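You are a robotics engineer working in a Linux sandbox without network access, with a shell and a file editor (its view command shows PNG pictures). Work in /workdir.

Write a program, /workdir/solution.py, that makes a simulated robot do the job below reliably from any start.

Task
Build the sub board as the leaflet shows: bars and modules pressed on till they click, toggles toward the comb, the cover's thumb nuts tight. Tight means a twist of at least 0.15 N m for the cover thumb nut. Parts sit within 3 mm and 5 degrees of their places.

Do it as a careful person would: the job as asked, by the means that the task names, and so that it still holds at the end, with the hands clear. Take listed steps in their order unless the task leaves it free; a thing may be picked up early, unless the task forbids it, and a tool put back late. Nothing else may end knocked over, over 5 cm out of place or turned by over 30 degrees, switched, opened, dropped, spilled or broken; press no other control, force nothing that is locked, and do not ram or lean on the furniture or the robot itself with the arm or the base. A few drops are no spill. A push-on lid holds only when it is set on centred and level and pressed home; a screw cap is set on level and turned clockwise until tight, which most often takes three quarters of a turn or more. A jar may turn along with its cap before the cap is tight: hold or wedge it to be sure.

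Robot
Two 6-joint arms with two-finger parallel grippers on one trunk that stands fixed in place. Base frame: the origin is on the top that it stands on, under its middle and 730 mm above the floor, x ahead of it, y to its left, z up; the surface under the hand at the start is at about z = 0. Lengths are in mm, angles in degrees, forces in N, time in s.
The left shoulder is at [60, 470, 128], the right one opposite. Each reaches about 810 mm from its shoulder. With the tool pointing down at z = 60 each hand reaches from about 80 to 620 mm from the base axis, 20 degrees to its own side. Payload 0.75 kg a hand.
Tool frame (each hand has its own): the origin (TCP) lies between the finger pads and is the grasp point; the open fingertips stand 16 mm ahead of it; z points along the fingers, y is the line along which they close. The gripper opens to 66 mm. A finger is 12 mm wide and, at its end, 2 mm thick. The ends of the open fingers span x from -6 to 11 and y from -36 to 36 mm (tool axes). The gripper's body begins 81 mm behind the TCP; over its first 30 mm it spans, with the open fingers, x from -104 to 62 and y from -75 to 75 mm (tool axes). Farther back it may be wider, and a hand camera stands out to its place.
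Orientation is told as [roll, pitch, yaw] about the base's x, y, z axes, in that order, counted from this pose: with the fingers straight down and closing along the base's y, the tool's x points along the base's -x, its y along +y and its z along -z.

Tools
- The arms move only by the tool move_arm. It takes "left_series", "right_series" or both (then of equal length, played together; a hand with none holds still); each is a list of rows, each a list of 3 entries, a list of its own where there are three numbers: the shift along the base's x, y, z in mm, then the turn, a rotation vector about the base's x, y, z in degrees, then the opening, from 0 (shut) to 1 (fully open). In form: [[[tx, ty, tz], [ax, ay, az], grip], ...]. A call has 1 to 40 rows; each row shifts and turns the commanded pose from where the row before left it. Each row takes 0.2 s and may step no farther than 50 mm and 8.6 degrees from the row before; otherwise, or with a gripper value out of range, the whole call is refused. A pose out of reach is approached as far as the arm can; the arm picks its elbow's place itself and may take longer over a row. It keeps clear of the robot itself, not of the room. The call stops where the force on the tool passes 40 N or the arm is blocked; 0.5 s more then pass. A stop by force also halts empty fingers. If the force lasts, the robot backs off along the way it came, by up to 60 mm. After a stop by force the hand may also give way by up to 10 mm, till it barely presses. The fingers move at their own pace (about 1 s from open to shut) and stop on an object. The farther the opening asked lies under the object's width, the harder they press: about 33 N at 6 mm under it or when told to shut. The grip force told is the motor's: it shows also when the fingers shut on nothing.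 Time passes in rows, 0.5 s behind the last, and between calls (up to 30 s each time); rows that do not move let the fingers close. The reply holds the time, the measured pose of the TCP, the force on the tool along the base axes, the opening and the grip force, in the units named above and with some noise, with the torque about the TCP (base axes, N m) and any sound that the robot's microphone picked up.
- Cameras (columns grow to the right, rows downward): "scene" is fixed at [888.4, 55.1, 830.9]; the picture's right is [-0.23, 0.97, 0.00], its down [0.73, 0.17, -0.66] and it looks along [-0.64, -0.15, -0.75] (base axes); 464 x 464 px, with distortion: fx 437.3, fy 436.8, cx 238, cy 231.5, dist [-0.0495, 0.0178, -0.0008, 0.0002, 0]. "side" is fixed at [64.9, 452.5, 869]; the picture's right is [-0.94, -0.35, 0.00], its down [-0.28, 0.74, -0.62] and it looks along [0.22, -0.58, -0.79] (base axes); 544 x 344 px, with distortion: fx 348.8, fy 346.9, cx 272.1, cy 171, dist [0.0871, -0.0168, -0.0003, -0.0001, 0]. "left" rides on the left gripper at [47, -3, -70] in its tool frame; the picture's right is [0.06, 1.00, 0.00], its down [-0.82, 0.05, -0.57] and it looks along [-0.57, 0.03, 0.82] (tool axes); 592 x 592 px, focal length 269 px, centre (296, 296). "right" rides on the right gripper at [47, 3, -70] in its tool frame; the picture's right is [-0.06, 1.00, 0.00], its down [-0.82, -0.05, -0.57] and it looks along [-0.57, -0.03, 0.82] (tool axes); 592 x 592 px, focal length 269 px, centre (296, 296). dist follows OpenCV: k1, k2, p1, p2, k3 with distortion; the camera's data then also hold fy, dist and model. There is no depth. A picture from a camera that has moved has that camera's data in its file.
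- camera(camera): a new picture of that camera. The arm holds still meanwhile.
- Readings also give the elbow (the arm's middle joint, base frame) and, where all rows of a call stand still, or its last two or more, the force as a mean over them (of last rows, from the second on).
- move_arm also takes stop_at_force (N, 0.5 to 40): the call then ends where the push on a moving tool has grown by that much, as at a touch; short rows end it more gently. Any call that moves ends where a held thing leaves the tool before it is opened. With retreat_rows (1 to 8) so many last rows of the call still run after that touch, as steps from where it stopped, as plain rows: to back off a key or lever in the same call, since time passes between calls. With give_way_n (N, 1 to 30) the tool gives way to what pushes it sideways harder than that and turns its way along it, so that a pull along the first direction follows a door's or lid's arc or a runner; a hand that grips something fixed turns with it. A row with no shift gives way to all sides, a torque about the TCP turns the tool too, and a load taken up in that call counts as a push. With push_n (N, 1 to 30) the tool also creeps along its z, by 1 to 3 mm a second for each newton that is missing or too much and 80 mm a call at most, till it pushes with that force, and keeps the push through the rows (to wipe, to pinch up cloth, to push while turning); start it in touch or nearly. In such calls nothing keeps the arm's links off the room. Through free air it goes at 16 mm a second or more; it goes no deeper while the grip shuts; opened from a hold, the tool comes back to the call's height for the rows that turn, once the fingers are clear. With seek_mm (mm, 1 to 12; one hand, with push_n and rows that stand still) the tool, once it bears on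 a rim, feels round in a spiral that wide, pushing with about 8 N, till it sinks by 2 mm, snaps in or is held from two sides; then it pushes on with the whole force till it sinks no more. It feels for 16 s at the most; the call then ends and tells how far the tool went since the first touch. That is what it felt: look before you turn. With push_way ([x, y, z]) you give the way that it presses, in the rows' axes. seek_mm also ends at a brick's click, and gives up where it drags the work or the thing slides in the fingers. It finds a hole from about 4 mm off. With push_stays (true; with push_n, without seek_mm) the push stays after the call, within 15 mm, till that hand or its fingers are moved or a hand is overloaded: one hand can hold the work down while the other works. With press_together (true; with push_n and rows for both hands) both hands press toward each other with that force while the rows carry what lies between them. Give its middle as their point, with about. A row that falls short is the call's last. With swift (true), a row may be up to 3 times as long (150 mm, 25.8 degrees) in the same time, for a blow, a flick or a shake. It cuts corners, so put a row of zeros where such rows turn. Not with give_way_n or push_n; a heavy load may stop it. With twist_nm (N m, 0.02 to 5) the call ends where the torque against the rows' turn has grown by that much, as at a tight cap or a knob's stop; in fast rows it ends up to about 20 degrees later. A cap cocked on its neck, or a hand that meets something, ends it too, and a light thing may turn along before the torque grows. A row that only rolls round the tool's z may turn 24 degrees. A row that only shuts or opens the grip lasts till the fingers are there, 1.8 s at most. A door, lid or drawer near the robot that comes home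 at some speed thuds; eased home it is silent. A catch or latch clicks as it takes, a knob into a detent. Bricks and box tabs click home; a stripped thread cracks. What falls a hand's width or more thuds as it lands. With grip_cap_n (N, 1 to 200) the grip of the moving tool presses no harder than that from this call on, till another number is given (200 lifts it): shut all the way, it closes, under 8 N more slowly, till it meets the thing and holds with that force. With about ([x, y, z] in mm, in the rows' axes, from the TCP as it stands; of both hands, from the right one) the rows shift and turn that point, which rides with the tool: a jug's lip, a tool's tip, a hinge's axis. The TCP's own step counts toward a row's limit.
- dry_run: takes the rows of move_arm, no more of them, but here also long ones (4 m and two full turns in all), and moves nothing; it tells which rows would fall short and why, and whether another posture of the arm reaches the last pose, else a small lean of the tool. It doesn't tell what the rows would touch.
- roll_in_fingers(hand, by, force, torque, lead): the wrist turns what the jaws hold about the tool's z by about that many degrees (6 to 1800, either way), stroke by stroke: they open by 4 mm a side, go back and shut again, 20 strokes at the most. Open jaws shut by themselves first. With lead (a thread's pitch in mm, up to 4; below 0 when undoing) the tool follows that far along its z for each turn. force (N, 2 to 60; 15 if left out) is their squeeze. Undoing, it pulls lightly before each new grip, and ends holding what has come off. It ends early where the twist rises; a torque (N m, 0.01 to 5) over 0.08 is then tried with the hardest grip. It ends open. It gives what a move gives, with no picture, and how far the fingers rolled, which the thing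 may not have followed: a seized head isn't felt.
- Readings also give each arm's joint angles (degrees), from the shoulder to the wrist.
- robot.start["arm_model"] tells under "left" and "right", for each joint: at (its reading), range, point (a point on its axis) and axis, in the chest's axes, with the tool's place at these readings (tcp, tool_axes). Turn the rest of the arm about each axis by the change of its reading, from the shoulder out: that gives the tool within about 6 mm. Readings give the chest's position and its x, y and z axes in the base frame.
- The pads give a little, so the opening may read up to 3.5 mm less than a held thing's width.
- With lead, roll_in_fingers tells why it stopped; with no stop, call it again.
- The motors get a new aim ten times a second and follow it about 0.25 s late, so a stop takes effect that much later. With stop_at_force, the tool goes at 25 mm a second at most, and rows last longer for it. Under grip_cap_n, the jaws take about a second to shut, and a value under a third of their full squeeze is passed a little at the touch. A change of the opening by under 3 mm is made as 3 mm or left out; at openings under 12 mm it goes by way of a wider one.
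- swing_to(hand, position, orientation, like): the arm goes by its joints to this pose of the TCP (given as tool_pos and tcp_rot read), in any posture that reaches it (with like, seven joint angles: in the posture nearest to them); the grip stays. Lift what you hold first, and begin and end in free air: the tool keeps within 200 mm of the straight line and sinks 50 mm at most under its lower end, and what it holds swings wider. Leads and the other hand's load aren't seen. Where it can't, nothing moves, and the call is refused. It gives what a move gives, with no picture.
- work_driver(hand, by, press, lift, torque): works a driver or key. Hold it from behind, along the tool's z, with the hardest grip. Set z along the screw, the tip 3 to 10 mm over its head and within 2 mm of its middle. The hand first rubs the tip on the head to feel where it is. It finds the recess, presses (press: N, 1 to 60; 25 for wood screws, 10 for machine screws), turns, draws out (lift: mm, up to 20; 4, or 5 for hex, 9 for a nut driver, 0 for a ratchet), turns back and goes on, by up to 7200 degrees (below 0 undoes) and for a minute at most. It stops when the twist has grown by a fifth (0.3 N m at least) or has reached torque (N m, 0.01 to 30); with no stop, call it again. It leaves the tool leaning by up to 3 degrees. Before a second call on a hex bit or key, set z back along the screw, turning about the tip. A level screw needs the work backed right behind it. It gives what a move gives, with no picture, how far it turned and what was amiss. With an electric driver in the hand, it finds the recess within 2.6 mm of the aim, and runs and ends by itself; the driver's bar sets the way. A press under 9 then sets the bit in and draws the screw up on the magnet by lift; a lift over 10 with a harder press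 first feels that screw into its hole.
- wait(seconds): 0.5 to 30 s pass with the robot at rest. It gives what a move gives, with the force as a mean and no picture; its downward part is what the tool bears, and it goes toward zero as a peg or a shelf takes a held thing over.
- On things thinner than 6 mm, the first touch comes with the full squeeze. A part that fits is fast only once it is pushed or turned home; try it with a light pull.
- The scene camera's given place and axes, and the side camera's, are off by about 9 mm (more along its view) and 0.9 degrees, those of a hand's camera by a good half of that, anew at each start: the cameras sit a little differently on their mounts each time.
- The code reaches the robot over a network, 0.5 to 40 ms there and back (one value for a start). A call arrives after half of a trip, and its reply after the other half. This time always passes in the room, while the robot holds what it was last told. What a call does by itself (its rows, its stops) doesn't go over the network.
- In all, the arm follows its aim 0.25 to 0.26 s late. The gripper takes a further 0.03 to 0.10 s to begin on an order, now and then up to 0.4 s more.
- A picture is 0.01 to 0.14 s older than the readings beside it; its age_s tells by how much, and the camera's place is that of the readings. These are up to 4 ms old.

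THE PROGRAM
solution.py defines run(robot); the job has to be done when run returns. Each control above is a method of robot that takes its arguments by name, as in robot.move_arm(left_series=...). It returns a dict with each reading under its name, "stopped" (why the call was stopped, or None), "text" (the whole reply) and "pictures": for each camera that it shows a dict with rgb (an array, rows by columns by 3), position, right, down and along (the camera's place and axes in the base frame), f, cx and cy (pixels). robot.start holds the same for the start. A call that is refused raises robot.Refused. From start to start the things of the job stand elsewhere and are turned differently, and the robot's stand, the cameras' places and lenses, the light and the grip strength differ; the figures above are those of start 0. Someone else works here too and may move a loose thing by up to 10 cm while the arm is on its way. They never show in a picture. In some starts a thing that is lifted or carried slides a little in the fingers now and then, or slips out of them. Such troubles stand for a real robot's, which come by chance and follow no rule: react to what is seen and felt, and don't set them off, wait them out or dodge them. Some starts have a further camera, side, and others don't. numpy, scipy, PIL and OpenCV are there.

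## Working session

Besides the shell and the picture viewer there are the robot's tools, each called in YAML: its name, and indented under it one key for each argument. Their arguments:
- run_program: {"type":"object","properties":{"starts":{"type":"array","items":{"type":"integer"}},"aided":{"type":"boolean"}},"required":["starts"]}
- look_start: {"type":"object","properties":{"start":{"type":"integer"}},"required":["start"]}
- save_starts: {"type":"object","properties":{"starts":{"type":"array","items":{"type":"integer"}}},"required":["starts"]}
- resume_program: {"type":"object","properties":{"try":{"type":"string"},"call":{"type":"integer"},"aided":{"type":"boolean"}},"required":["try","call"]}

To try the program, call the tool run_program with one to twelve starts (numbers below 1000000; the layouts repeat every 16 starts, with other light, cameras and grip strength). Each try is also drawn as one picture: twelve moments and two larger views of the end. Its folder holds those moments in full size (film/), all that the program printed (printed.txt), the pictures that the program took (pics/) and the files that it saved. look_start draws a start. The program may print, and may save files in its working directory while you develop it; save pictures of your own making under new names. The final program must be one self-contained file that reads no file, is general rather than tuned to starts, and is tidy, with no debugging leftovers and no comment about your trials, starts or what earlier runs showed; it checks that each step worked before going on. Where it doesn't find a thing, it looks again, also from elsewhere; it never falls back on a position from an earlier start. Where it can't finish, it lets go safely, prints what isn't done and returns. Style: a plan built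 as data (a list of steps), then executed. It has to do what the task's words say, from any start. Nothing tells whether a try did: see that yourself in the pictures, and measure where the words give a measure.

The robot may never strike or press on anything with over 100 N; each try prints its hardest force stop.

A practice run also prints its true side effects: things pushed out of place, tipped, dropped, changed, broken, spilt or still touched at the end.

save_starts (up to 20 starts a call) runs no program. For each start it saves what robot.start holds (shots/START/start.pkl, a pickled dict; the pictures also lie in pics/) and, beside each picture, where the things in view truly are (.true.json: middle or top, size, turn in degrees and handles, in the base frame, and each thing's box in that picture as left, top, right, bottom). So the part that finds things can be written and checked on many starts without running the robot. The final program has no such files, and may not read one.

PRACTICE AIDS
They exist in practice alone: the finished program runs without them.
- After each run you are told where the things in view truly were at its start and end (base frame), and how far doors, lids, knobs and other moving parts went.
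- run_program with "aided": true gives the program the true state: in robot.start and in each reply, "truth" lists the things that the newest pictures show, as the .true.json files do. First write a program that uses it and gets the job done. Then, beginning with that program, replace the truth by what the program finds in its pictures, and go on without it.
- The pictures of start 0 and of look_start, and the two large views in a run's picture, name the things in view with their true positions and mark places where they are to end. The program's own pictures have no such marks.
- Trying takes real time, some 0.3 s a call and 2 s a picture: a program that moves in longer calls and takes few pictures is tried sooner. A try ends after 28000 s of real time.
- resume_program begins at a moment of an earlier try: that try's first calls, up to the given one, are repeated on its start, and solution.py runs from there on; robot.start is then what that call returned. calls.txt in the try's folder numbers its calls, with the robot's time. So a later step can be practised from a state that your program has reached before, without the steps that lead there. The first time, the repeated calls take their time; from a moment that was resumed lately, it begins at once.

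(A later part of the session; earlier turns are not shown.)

```bash
cd /workdir/dev; cat src/30_vision* src/35_search*
```

```text
# ----------------------------------------------------------------------------------------------
# Pictures, and fitting shapes to their edges
# ----------------------------------------------------------------------------------------------
class View:
    """A picture, its camera's frame, and the fingers that stand in front of it."""

    def __init__(self, picture, frame, blinds=()):
        self.rgb = np.asarray(picture['rgb'], np.float32)
        self.focal = picture['f']
        self.centre = np.array([picture['cx'], picture['cy']]) - 0.5
        if np.any(picture.get('dist', 0)):
            lens = np.array([[self.focal, 0, self.centre[0]], [0, picture['fy'], self.centre[1]], [0, 0, 1]])
            ideal = lens.copy()
            ideal[1, 1] = self.focal
            self.rgb = cv2.undistort(self.rgb, lens, np.asarray(picture['dist'], float), None, ideal)
        self.size = np.array(self.rgb.shape[1::-1])
        self.frame, self.blinds, self.located = frame, blinds, False

    @property
    def eye(self):
        return self.frame[:3, 3]

    def project(self, points):
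        local = carry(inverse(self.frame), points)
        depth = local[..., 2]
        return self.centre + self.focal * local[..., :2] / np.maximum(depth, 1e-3)[..., None], depth

    def inside(self, pixels, margin=0):
        return np.all((pixels >= margin) & (pixels <= self.size - 1 - margin), axis=-1)

    def local_rays(self, pixels):
        return np.c_[(pixels - self.centre) / self.focal, np.ones(len(pixels))]

    def rays(self, pixels):
        return self.local_rays(pixels) @ self.frame[:3, :3].T

    def blind_depth(self, pixels):
        """How far along each pixel's ray a finger begins."""
        rays, depth = self.local_rays(pixels), np.full(len(pixels), np.inf)
        for planes in self.blinds:
            rate = rays @ planes[:, :3].T
            reach = -planes[:, 3] / np.where(np.abs(rate) < 1e-9, 1e-9, rate)
            enter = np.where(rate < 0, reach, 0).max(1)
            leave = np.where(rate >= 0, reach, np.inf).min(1)
            depth = np.where(enter < leave, np.minimum(depth, enter), depth)
        return depth

    def sample(self, pixels):
        grid = pixels.astype(np.float32).reshape(len(pixels), -1, 2)
        values = cv2.remap(self.rgb, grid, None, cv2.INTER_LINEAR, borderMode=cv2.BORDER_REPLICATE)
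        return values.reshape(pixels.shape[:-1] + (3,))


Edges = namedtuple('Edges', 'points tangents owner contrast weight')


def image_normals(view, points, tangents):
    pixels, depth = view.project(points)
    way = unit(view.project(points + 0.1 * tangents)[0] - pixels)
    return pixels, np.c_[-way[:, 1], way[:, 0]], depth


def seen_edges(view, body, scene, most=700):
    """The body's edge points that show in the view, and the change of colour expected across each."""
    points, tangents, owner = body.shape.edges(carry(inverse(body.frame), view.eye))
    world, way = carry(body.frame, points), tangents @ body.frame[:3, :3].T
    pixels, normals, depth = image_normals(view, world, way)
    length = np.linalg.norm(np.cross(way, unit(world - view.eye)), axis=1) * body.shape.spacing * view.focal
    length /= np.maximum(depth, 1)
    rows = np.flatnonzero(view.inside(pixels, 4) & (depth > 15) & (length > 0.25))
    rows = rows[::len(rows) // (4 * most) + 1]
    across = np.array([-1.4, -0.12, 0.12, 1.4])
    probes = (pixels[rows, None] + across[:, None] * normals[rows, None]).reshape(-1, 2)
    hits = cast([body] + [b for b in scene if b.name != body.name], view.eye, view.rays(probes))
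    reach, material, own = hits.depth.reshape(-1, 4), hits.material.reshape(-1, 4), hits.body.reshape(-1, 4) == 0
    facing, depth = hits.normal.reshape(-1, 4, 3), depth[rows]
    reach = np.minimum(reach, 1e5)

    def differ(i, j, jump):
        return ((material[:, i] != material[:, j]) | ((facing[:, i] * facing[:, j]).sum(1) < 0.6)
                | (np.abs(reach[:, i] - reach[:, j]) > jump))

    stroke = owner[rows] < 0
    slack = 0.5 + depth / 200
    on_it = ((np.abs(reach[:, 1:3] - depth[:, None]) < slack[:, None]) & own[:, 1:3]).any(1)
    good = on_it & (reach[:, 1:3].min(1) > depth - slack) & (stroke | differ(1, 2, 2 * slack))
    wide = (pixels[rows, None] + np.array([-3, 3])[:, None] * normals[rows, None]).reshape(-1, 2)
    good &= view.blind_depth(wide).reshape(-1, 2).min(1) > depth
    colour = PALETTE[material] * (0.65 + 0.35 * facing[..., 2:])
    contrast = np.log(colour[:, 2] / colour[:, 1])
    same = material[:, 1] == material[:, 2]
    contrast[(material[:, 1:3] < 0).any(1) | stroke] = 0
    weight = np.minimum(length[rows] / 4, 1.0) * np.where(same & ~stroke, 0.4, 1.0)
    weight *= np.where(differ(0, 1, 12 * slack) | differ(2, 3, 12 * slack), 0.25, 1.0)
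    keep = np.flatnonzero(good)
    keep = keep[::len(keep) // most + 1]
    rows = rows[keep]
    return Edges(points[rows], tangents[rows], owner[rows], contrast[keep], weight[keep])


STEP = 0.5


def edge_profiles(view, pixels, normals, edges, span):
    """How well the picture shows each edge, at half-pixel steps across it."""
    steps = np.arange(-span - 2.5, span + 2.6, STEP)
    spots = pixels[:, None] + steps[:, None] * normals[:, None]
    along = 1.3 * np.c_[normals[:, 1], -normals[:, 0]][:, None]
    colour = (view.sample(spots) + view.sample(spots + along) + view.sample(spots - along)) / 3
    x = np.arange(-5, 6) * STEP
    bell = np.exp(-x ** 2 / (2 * 0.7 ** 2))
    level = cv2.filter2D(colour, -1, np.full((1, 11), 1 / 11))[:, 5:-5] + 25
    slope = cv2.filter2D(colour, -1, (x * bell / (x * x * bell).sum())[None])[:, 5:-5]
    slope /= cv2.blur(level, (21, 1))
    size = np.linalg.norm(edges.contrast, axis=1)[:, None]
    signed = (slope * unit(edges.contrast)[:, None]).sum(2)
    vague = np.clip(1 - size / 1.2, 0.1, 1)
    response = np.maximum(signed, 0) * (1 - vague) + vague * np.linalg.norm(slope, axis=2)
    dark = edges.owner < 0
    if dark.any():
        curve = (x * x - (x * x * bell).sum() / bell.sum()) * bell
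        ridge = cv2.filter2D(colour[dark], -1, (curve / np.abs(curve).sum())[None])[:, 5:-5] / level[dark]
        response[dark] = 3 * np.maximum(ridge.mean(2), 0)
    return response ** 2 / (response ** 2 + 0.06 ** 2), response


def profile_peaks(quality, response, span):
    """Offsets of the profiles' peaks, and their strength (zero where there is no peak)."""
    left, mid, right = response[:, :-2], response[:, 1:-1], response[:, 2:]
    peak = (mid > left) & (mid >= right)
    fine = np.where(peak, 0.5 * (right - left) / np.maximum(2 * mid - left - right, 1e-9), 0)
    places = (np.arange(1, response.shape[1] - 1) + fine) * STEP - span
    beside = cv2.dilate(mid, np.ones((1, 11), np.uint8))
    strength = np.where(peak, quality[:, 1:-1] * mid / np.maximum(beside, 1e-9), 0)
    best = np.argsort(-strength, axis=1)[:, :8]
    return np.take_along_axis(places, best, 1), np.take_along_axis(strength, best, 1)


def edge_rates(view, world, normals, pivot):
    """Pixels that each edge point moves across its edge as its body is nudged about pivot."""
    local = carry(inverse(view.frame), world)
    push = np.c_[normals, -(normals * local[:, :2]).sum(1) / local[:, 2]] * (view.focal / local[:, 2:])
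    push = push @ view.frame[:3, :3].T
    return np.c_[push, np.cross(world - pivot, push) * RAD]


def match_peaks(places, strength, expected, width):
    """Each edge point's likeliest offset, and how far to trust it."""
    odds = strength * np.exp(-0.5 * ((places - expected[:, None]) / width) ** 2)
    best = odds.argmax(1)
    rows = np.arange(len(best))
    return places[rows, best], odds[rows, best] ** 2 / (odds.sum(1) + 0.15) ** 2 * 1.3, odds[rows, best]


Fit = namedtuple('Fit', 'step spread score support')
PIXEL_NOISE = 1.3


def fit_step(rates, weight, quality, response, span, mean, spread, rng, search):
    """The small step, near a prior, that best lays edge points on their peaks."""
    places, strength = profile_peaks(quality, response, span)
    stiffness = np.linalg.inv(spread)
    starts = [np.zeros(6)]
    if search:
        some = np.arange(len(weight))[::len(weight) // 250 + 1]
        blur = max(1.2, span / 12)
        soft = cv2.GaussianBlur(cv2.dilate(quality[some], np.ones((1, 3), np.uint8)), (0, 1), blur / STEP)
        trials = mean + rng.normal(size=(search, 6)) @ np.linalg.cholesky(spread).T
        for narrow in (0.35, 0.15, 0):
            moves = trials @ rates[some].T
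            index = np.clip(np.rint((moves + span) / STEP), 0, soft.shape[1] - 1).astype(int)
            worth = (soft[np.arange(len(some)), index] * (np.abs(moves) < span)) @ weight[some]
            worth *= 1 - 0.004 * (((trials - mean) @ stiffness) * (trials - mean)).sum(1)
            order, leaders = np.argsort(-worth)[:300], []
            while len(order) and len(leaders) < (24 if narrow else 5):
                leaders.append(order[0])
                order = order[np.sqrt(((moves[order] - moves[order[0]]) ** 2).mean(1)) > blur]
            trials = trials[leaders]
            if narrow:
                jitter = rng.normal(size=(len(trials), search // 40, 6)) @ np.linalg.cholesky(spread).T
                jitter[:, 0] = 0
                trials = (trials[:, None] + narrow * jitter).reshape(-1, 6)
        starts += list(trials)
    fits = []
    for step in starts:
        for width in ((2.5, 2.0, 1.5, 1.2, 1.0, 0.8) if search else (1.5, 1.2, 1.0, 0.8, 0.8)):
            target, trust, _ = match_peaks(places, strength, rates @ step, width)
            scaled = rates.T * (trust * weight / PIXEL_NOISE ** 2)
            total = scaled @ rates + stiffness
            step = np.linalg.solve(total, scaled @ target + stiffness @ mean)
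        score = match_peaks(places, strength, rates @ step, 0.8)[2] @ weight
        worth = score - 0.25 * (step - mean) @ stiffness @ (step - mean)
        fits.append((worth, Fit(step, np.linalg.inv(total), score / weight.sum(), weight.sum())))
    return max(fits, key=lambda f: f[0])[1]


def fit_frame(start, spread, measure, search=2000, rounds=3):
    """Fits a frame near start. measure(frame, span) gives rates, weights and profiles of edge points."""
    rng, frame, fit = np.random.default_rng(1), start, Fit(np.zeros(6), spread, 0.0, 0.0)
    wide = spread
    for k in range(rounds):
        hunt = search if k == 0 or (k == 1 and np.trace(wide) > 0) else 0
        found = measure(frame, wide if hunt else None)
        if found is None:
            return start, Fit(np.zeros(6), spread, 0.0, 0.0)
        rates, weight, quality, response, span = found
        mean = offset(start, frame)
        fit = fit_step(rates, weight, quality, response, span, mean if k == 0 or not hunt else 0 * mean,
                       wide if hunt else spread, rng, hunt)
        frame = nudged(frame, fit.step)
        wide = spread * (0.12 if span > 14 and k == 0 and rounds > 3 else 0)
    return frame, fit


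def measure_edges(groups, spread, sign=1):
    """Profiles for groups of (view, world points, world tangents, edges, pivot)."""
    placed = []
    for view, world, way, edges, pivot in groups:
        if len(world):
            pixels, normals, _ = image_normals(view, world, way)
            placed.append((view, pixels, normals, edges, sign * edge_rates(view, world, normals, pivot)))
    if sum(len(p[1]) for p in placed) < 8:
        return None
    rates = np.vstack([p[4] for p in placed])
    span = 5
    if spread is not None:
        span = int(np.clip(2.6 * np.percentile(np.sqrt(((rates @ spread) * rates).sum(1)), 80) + 2, 6, 60))
    profiles = [edge_profiles(*p[:4], span) for p in placed]
    return (rates, np.concatenate([p[3].weight for p in placed]), np.vstack([p[0] for p in profiles]),
            np.vstack([p[1] for p in profiles]), span)


def edge_group(view, body, scene, pivot, most=700):
    edges = seen_edges(view, body, scene, most)
    return view, carry(body.frame, edges.points), edges.tangents @ body.frame[:3, :3].T, edges, pivot


def fit_camera(view, marks, scene, spread, search=2000, rounds=3):
    """Moves the view's camera so that the marks, bodies with known places, match the picture."""
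    def measure(frame, wide):
        view.frame = frame
        return measure_edges([edge_group(view, mark, scene, view.eye) for mark in marks], wide, -1)

    view.frame, fit = fit_frame(view.frame, spread, measure, search, rounds)
    return fit


def fit_body(views, body, scene, spread, search=2000, rounds=3):
    """The body's frame that matches the views best. It turns about its middle, as spread says."""
    centre = pose(body.shape.middle)

    def measure(frame, wide):
        trial = body.moved(frame @ inverse(centre))
        return measure_edges([edge_group(view, trial, scene, frame[:3, 3], 400) for view in views], wide)

    frame, fit = fit_frame(body.frame @ centre, spread, measure, search, rounds)
    return frame @ inverse(centre), fit


def doubt(shift, rotation, axes=np.eye(3)):
    """A covariance for nudges, from standard deviations along and about the given axes."""
    both = np.kron(np.eye(2), axes)
    return both @ np.diag(np.r_[np.ones(3) * shift, np.ones(3) * rotation] ** 2) @ both.T
# ----------------------------------------------------------------------------------------------
# Searching pictures for a part: by its colours first, then by its edges
# ----------------------------------------------------------------------------------------------
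WORK_AREA = np.array([(30, -640, -5), (640, 400, 130)])
CELL = 2
Skin = namedtuple('Skin', 'points normals material area')
Find = namedtuple('Find', 'frame fit fill worth')
NEUTRAL = [MATERIALS.index(name) for name in ('white', 'case', 'grey', 'steel', 'black', 'gloss', 'dark')]
BELIEVED = 0.72


def tint(rgb):
    """Two measures of hue and one of brightness."""
    red, green, blue = np.moveaxis(np.log(np.asarray(rgb, np.float32) + 12), -1, 0)
    return np.stack([red - blue, green - (red + blue) / 2, (red + green + blue) / 3], axis=-1)


def tint_density(tints, usual, glossy):
    """How likely each tint is for a material whose usual tint is given."""
    hue = np.hypot(*usual[:2])
    way = usual[:2] / max(hue, 1e-6)
    widths = np.array([0.06 + 0.12 * hue, 0.02 + 0.05 * hue, 0.6 if glossy else 0.38], np.float32)
    away = tints - usual.astype(np.float32)
    if hue > 0.15:
        away = away @ np.array([[way[0], -way[1], 0], [way[1], way[0], 0], [0, 0, 1]], np.float32)
    return (1 + ((away / widths) ** 2).sum(-1) / 6) ** -4.5 / widths.prod()


@functools.cache
def skin_of(shape):
    """Sample points of a shape's outside, each with the area that it stands for."""
    pitch, rows = shape.radius / 45, []
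    for axis, side in itertools.product(range(3), (1, -1)):
        ticks = [np.arange(low + pitch / 2, high, pitch) for low, high in shape.bounds.T]
        ticks[axis] = [shape.middle[axis]]
        eye = shape.middle + 2000 * side * np.eye(3)[axis]
        rays = (np.array(list(itertools.product(*ticks))) - eye) / 2000
        depth, solid, normal = shape.cast(eye, rays)
        met = np.isfinite(depth)
        rows.append(np.c_[eye + rays[met] * depth[met, None], normal[met], shape.material[solid[met]],
                          pitch ** 2 * np.abs(normal[met, axis])])
    rows, kept = np.vstack(rows), []
    for material in np.unique(rows[:, 6]):
        own = np.random.default_rng(0).permutation(rows[rows[:, 6] == material])
        share = len(own) / len(rows)
        kept.append(own[:int(220 * share) + 14])
        kept[-1][:, 7] *= len(own) / len(kept[-1]) * (2.5 if share < 0.1 else 1)
    kept = np.vstack(kept).astype(np.float32)
    return Skin(kept[:, :3], kept[:, 3:6], kept[:, 6].astype(int), kept[:, 7])


class Evidence:
    """For each spot of a view: how much more it looks like each material than like the known scene."""

    def __init__(self, view, scene):
        self.view = view
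        self.size = view.size // CELL
        columns, rows = np.meshgrid(*(np.arange(n) for n in self.size))
        pixels = CELL * np.c_[columns.ravel(), rows.ravel()] + (CELL - 1) / 2
        self.rays = view.rays(pixels)
        hits = cast(scene, view.eye, self.rays)
        blind = cv2.erode(view.blind_depth(pixels).reshape(rows.shape), np.ones((3, 3), np.uint8)).ravel()
        self.depth = np.minimum(hits.depth, blind)
        self.material = np.where(blind < hits.depth, MATERIALS.index('black'), hits.material)
        self.open = (blind > hits.depth) & np.isfinite(hits.depth)
        tints = tint(cv2.resize(view.rgb, tuple(self.size), interpolation=cv2.INTER_AREA)).reshape(-1, 3)
        usual = tint(PALETTE)
        some = np.flatnonzero(self.open & (self.depth < 2 * view.eye[2]) & (hits.normal[:, 2] > 0.7))[::7]
        for _ in range(5 if len(some) else 0):
            away = tints[some] - usual[self.material[some]]
            agree = np.exp(-0.5 * ((away / (0.1, 0.05, 0.4)) ** 2).sum(1))
            usual += agree @ away / (agree.sum() + 5)
        self.density = np.array([tint_density(tints, colour - 0.15 * Z, name == 'gloss')
                                 for name, colour in zip(MATERIALS, usual)])
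        self.weigh()
        self.drop_large(False)

    def weigh(self):
        expected = np.zeros(len(self.depth), np.float32)
        for material in np.unique(self.material[self.material >= 0]):
            near = cv2.dilate((self.material == material).astype(np.uint8).reshape(self.size[::-1]), None)
            expected = np.maximum(expected, self.density[material] * near.ravel())
        anything = expected + 0.1 * self.density.max(0) + 0.1
        self.odds = np.maximum(np.log(self.density / anything + 1e-6), -2.3) / 2.3 * self.open

    def drop_large(self, everywhere):
        """Leaves out unexplained patches that are too wide for a small part, or only those of the floor."""
        strange = (self.odds[NEUTRAL].max(0) > 0.2) | (self.material == MATERIALS.index('dark'))
        width = int(48 * self.view.focal / max(self.view.eye[2], 60) / CELL)
        patches = cv2.medianBlur(strange.astype(np.uint8).reshape(self.size[::-1]), 5)
        patches = cv2.morphologyEx(patches, cv2.MORPH_OPEN, cv2.getStructuringElement(cv2.MORPH_ELLIPSE, (width, width)))
        aside = self.view.eye[1] + self.rays[:, 1] * np.minimum(self.depth, 1e4) < BOARD_Y[0] - 30
        self.open &= (cv2.dilate(patches, None, iterations=2).ravel() == 0) | ~(everywhere | aside)
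        self.odds *= self.open

    def add(self, body):
        hits = cast([body], self.view.eye, self.rays)
        first = hits.depth < self.depth
        self.depth[first], self.material[first] = hits.depth[first], hits.material[first]
        self.weigh()

    def likeness(self, skin, frames):
        """For each frame: the area of the skin that looks right less what looks wrong, and all that shows."""
        seen = (inverse(self.view.frame) @ frames).astype(np.float32)
        local = carry_all(seen, skin.points)
        depth = np.maximum(local[..., 2], 1)
        facing = -np.einsum('fnk,fnk->fn', skin.normals @ np.swapaxes(seen[:, :3, :3], 1, 2), local)
        column, row = (((self.view.centre[k] + 0.5 + self.view.focal * local[..., k] / depth) / CELL).astype(int)
                       for k in (0, 1))
        inside = (column > 0) & (column < self.size[0]) & (row > 0) & (row < self.size[1])
        index = np.where(inside, row * self.size[0] + column, 0)
        shows = inside & (depth < self.depth[index] + 4) & self.open[index]
        area = np.maximum(facing, 0) / np.linalg.norm(local, axis=2) * skin.area * shows
        area *= 0.35 + 0.65 * np.maximum(frames[:, 2, :3].astype(np.float32) @ skin.normals.T, 0)
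        return (area * self.odds[skin.material, index]).sum(1), area.sum(1)

    def spots(self, skin, near, reach):
        """Points of the known scene that seem hidden by the skin's materials, their rays, and how surely."""
        odds = self.odds[np.unique(skin.material)].max(0).astype(np.float32).reshape(self.size[::-1])
        odds = cv2.blur(odds, (3, 3)).ravel()
        rows = np.flatnonzero((odds > 0.3) & self.open)
        points = self.view.eye + self.rays[rows] * self.depth[rows, None]
        wanted = (np.all((points > WORK_AREA[0]) & (points < WORK_AREA[1]), axis=1)
                  & (np.linalg.norm(points[:, :2] - near[:2], axis=1) < reach))
        return np.c_[points, self.rays[rows], odds[rows] ** 2 * self.depth[rows] ** 2][wanted]


def laid_down(shape, relief, places, axes):
    """Frames of a shape with these axes and its middle over these places, lowered till it touches."""
    frames = pose(places - axes @ shape.middle, axes)
    points = carry_all(frames, shape.points[::len(shape.points) // 200 + 1])
    frames[:, 2, 3] -= (points[..., 2] - relief.under(points, -2)).min(1)
    return frames


def difference(kind, frames, frame):
    """How far the part's corners move at most between each of the frames and frame, twins counted alike."""
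    corners = np.array(list(itertools.product(*kind.shape.bounds.T)))
    there = carry_all(frame @ np.array(kind.twins), corners)
    return np.linalg.norm(carry_all(frames, corners)[:, None] - there, axis=3).max(2).min(1)


def leaders(kind, frames, worth, among, count):
    """The best frames that are unlike each other and not all at one spot."""
    order, best = np.flatnonzero(among)[np.argsort(-worth[among])[:600]], []
    places = carry_all(frames, kind.shape.middle[None])[:, 0, :2]
    while len(order) and len(best) < count:
        best.append(order[0])
        order = order[difference(kind, frames[order], frames[best[-1]]) > 0.4 * kind.shape.radius]
        same_spot = np.linalg.norm(places - places[best[-1]], axis=1) < kind.shape.radius
        if same_spot[best].sum() >= 0.6 * count:
            order = order[~same_spot[order]]
    return best


def guesses(kind, evidence, relief, near, reach, spurned):
    """The likeliest frames of a part by its colours, level ones and leaning ones."""
    rng, shape, skin = np.random.default_rng(2), kind.shape, skin_of(kind.shape)
    spots = [e.spots(skin, near, reach) for e in evidence]
    evidence = [e for e, found in zip(evidence, spots) if len(found) > 3]
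    if not evidence:
        return []

    def chance(places):
        """Less for places off the board's end, and near those that have been looked into."""
        odds = np.exp(np.minimum(places[:, 1] - BOARD_Y[0] + 50, 0) / 35)
        for place in spurned:
            odds[np.linalg.norm(places[:, :2] - place[:2], axis=1) < 1.3 * shape.radius] *= 0.02
        return odds

    total, spots = 2500, np.vstack(spots)
    weights = spots[:, 6] * chance(spots)
    spots = spots[rng.choice(len(spots), total, p=weights / weights.sum())]
    rests = np.array([swing(down, -Z) for down, _ in kind.rests])
    axes = turn(rng.uniform(0, 360, (total, 1)) * Z) @ rests[rng.integers(len(rests), size=total)]
    height = np.abs(axes[:, 2]) @ (shape.bounds[1] - shape.bounds[0]) * rng.uniform(0.3, 1, total)
    places = spots[:, :3] + spots[:, 3:6] * (height / np.minimum(spots[:, 5], -0.3))[:, None]
    for scale, count in ((1, 40), (0.6, 26), (0.35, 16), (0.2, 12), (0.1, 8), (0, 6)):
        frames = laid_down(shape, relief, places, axes)
        worth = sum(e.likeness(skin, frames)[0] for e in evidence)
        worth = np.where(frames[:, 2, 3] < 110, np.minimum(worth, worth * chance(places)), -np.inf)
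        rest = np.array([angle(axes @ down, -Z) < 1 for down, _ in kind.rests])
        level = rest.any(0)
        best = leaders(kind, frames, worth, level, count) + leaders(kind, frames, worth, ~level, count // 2)
        best = list(dict.fromkeys(best + [i for own in rest for i in leaders(kind, frames, worth, own, count // 6)]))
        if scale:
            parents = np.repeat(best, 30)
            jitter = rng.normal(size=(len(parents), 6)) * scale * np.r_[[0.3 * shape.radius] * 3, 25, 25, 25]
            jitter[:, 3:5] *= rng.random((len(parents), 1)) < np.where(level[parents, None], 0.25, 1)
            jitter[::30] = 0
            places, axes = places[parents] + jitter[:, :3], turn(jitter[:, 3:]) @ axes[parents]
    return [frames[i] for i in best if worth[i] > 0.3 * worth.max() > 0]


def confirm(part, frame, evidence, scene, relief, spread):
    """Fits the part's edges near frame, lying level if it will, and weighs the result."""
    shape, skin = part.shape, skin_of(part.shape)
    views = [e.view for e in evidence if e.likeness(skin, frame[None])[1][0] > 0.1 * shape.radius ** 2]

    def weighed(frame, fit):
        right, area = np.sum([e.likeness(skin, frame[None]) for e in evidence], axis=0)[:, 0]
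        fill = right / max(area, 0.35 * shape.radius ** 2)
        hover = frame[2, 3] - laid_down(shape, relief, carry(frame, shape.middle), frame[None, :3, :3])[0, 2, 3]
        return Find(frame, fit, fill, fit.score * min(1, fit.support / 12) + fill / 2 - max(abs(hover) - 2, 0) / 30)

    free = weighed(*fit_body(views, part.moved(frame), scene, spread, 600))
    axes = free.frame[:3, :3]
    down = min((axes @ down for down, _ in part.kind.rests), key=lambda down: down[2])
    if angle(down, -Z) > 16 or free.worth < BELIEVED - 0.25:
        return free
    frame = laid_down(shape, relief, carry(free.frame, shape.middle), (swing(down, -Z) @ axes)[None])[0]
    level = weighed(*fit_body(views, part.moved(frame), scene, doubt((2, 2, 0.6), (0.4, 0.4, 3)), 200, 2))
    return level if level.worth > free.worth - 0.04 else free._replace(worth=free.worth - 0.04)


def look_alikes(part, relief):
    """The part's frame, and for a small part also its frame upside down."""
    frames = [part.frame]
    if part.shape.radius < 25:
        axes = part.frame[:3, :3] @ turn(180 * Y)
        frames.append(laid_down(part.shape, relief, part.middle(), axes[None])[0])
    return frames


def search(part, evidence, scene, relief, near=np.zeros(2), reach=np.inf):
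    """The best find of the part within reach of near, or None."""
    spurned = []
    for _ in range(3):
        frames = guesses(part.kind, evidence, relief, near, reach, spurned)
        finds = [confirm(part, frame, evidence, scene, relief, doubt(2 + part.shape.radius / 30, 5)) for frame in frames]
        best = max(finds, key=lambda find: find.worth, default=None)
        if best is None or best.worth > BELIEVED:
            return best
        spurned += [carry(frame, part.shape.middle) for frame in frames[:2]]
    return None


def search_all(parts, views, scene):
    """Gives frames to those of the parts that the views show: the large ones first, the surest first."""
    scene, evidence = list(scene), [Evidence(view, scene) for view in views]

    def accept(part, find):
        part.frame = find.frame
        scene.append(part)
        for e in evidence:
            e.add(part)

    relief = Relief(scene)
    for part in parts:
        if part.nest is not None and part.last_seen is None:
            find = confirm(part, part.nest, evidence, scene, relief, doubt(1.5, 1))
            if find.worth > BELIEVED + 0.05:
                accept(part, find)
    for least in (1e6, 8e4, 2e4, 0):
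        wanted = [part for part in parts if part.frame is None and np.ptp(part.shape.bounds, axis=0).prod() > least]
        if least == 2e4:
            for e in evidence:
                e.drop_large(True)
        while wanted:
            relief = Relief(scene)
            finds = [(search(part, evidence, scene, relief), part) for part in {p.shape: p for p in wanted}.values()]
            finds = sorted((pair for pair in finds if pair[0]), key=lambda pair: -pair[0].worth)
            taken = []
            for find, part in finds:
                if all(np.linalg.norm(carry(find.frame, part.shape.middle) - other.middle()) > other.shape.radius
                       for other in taken):
                    accept(part, find)
                    taken.append(part)
            wanted = [part for part in wanted if part.frame is None and any(part.shape is p.shape for _, p in finds)]
```

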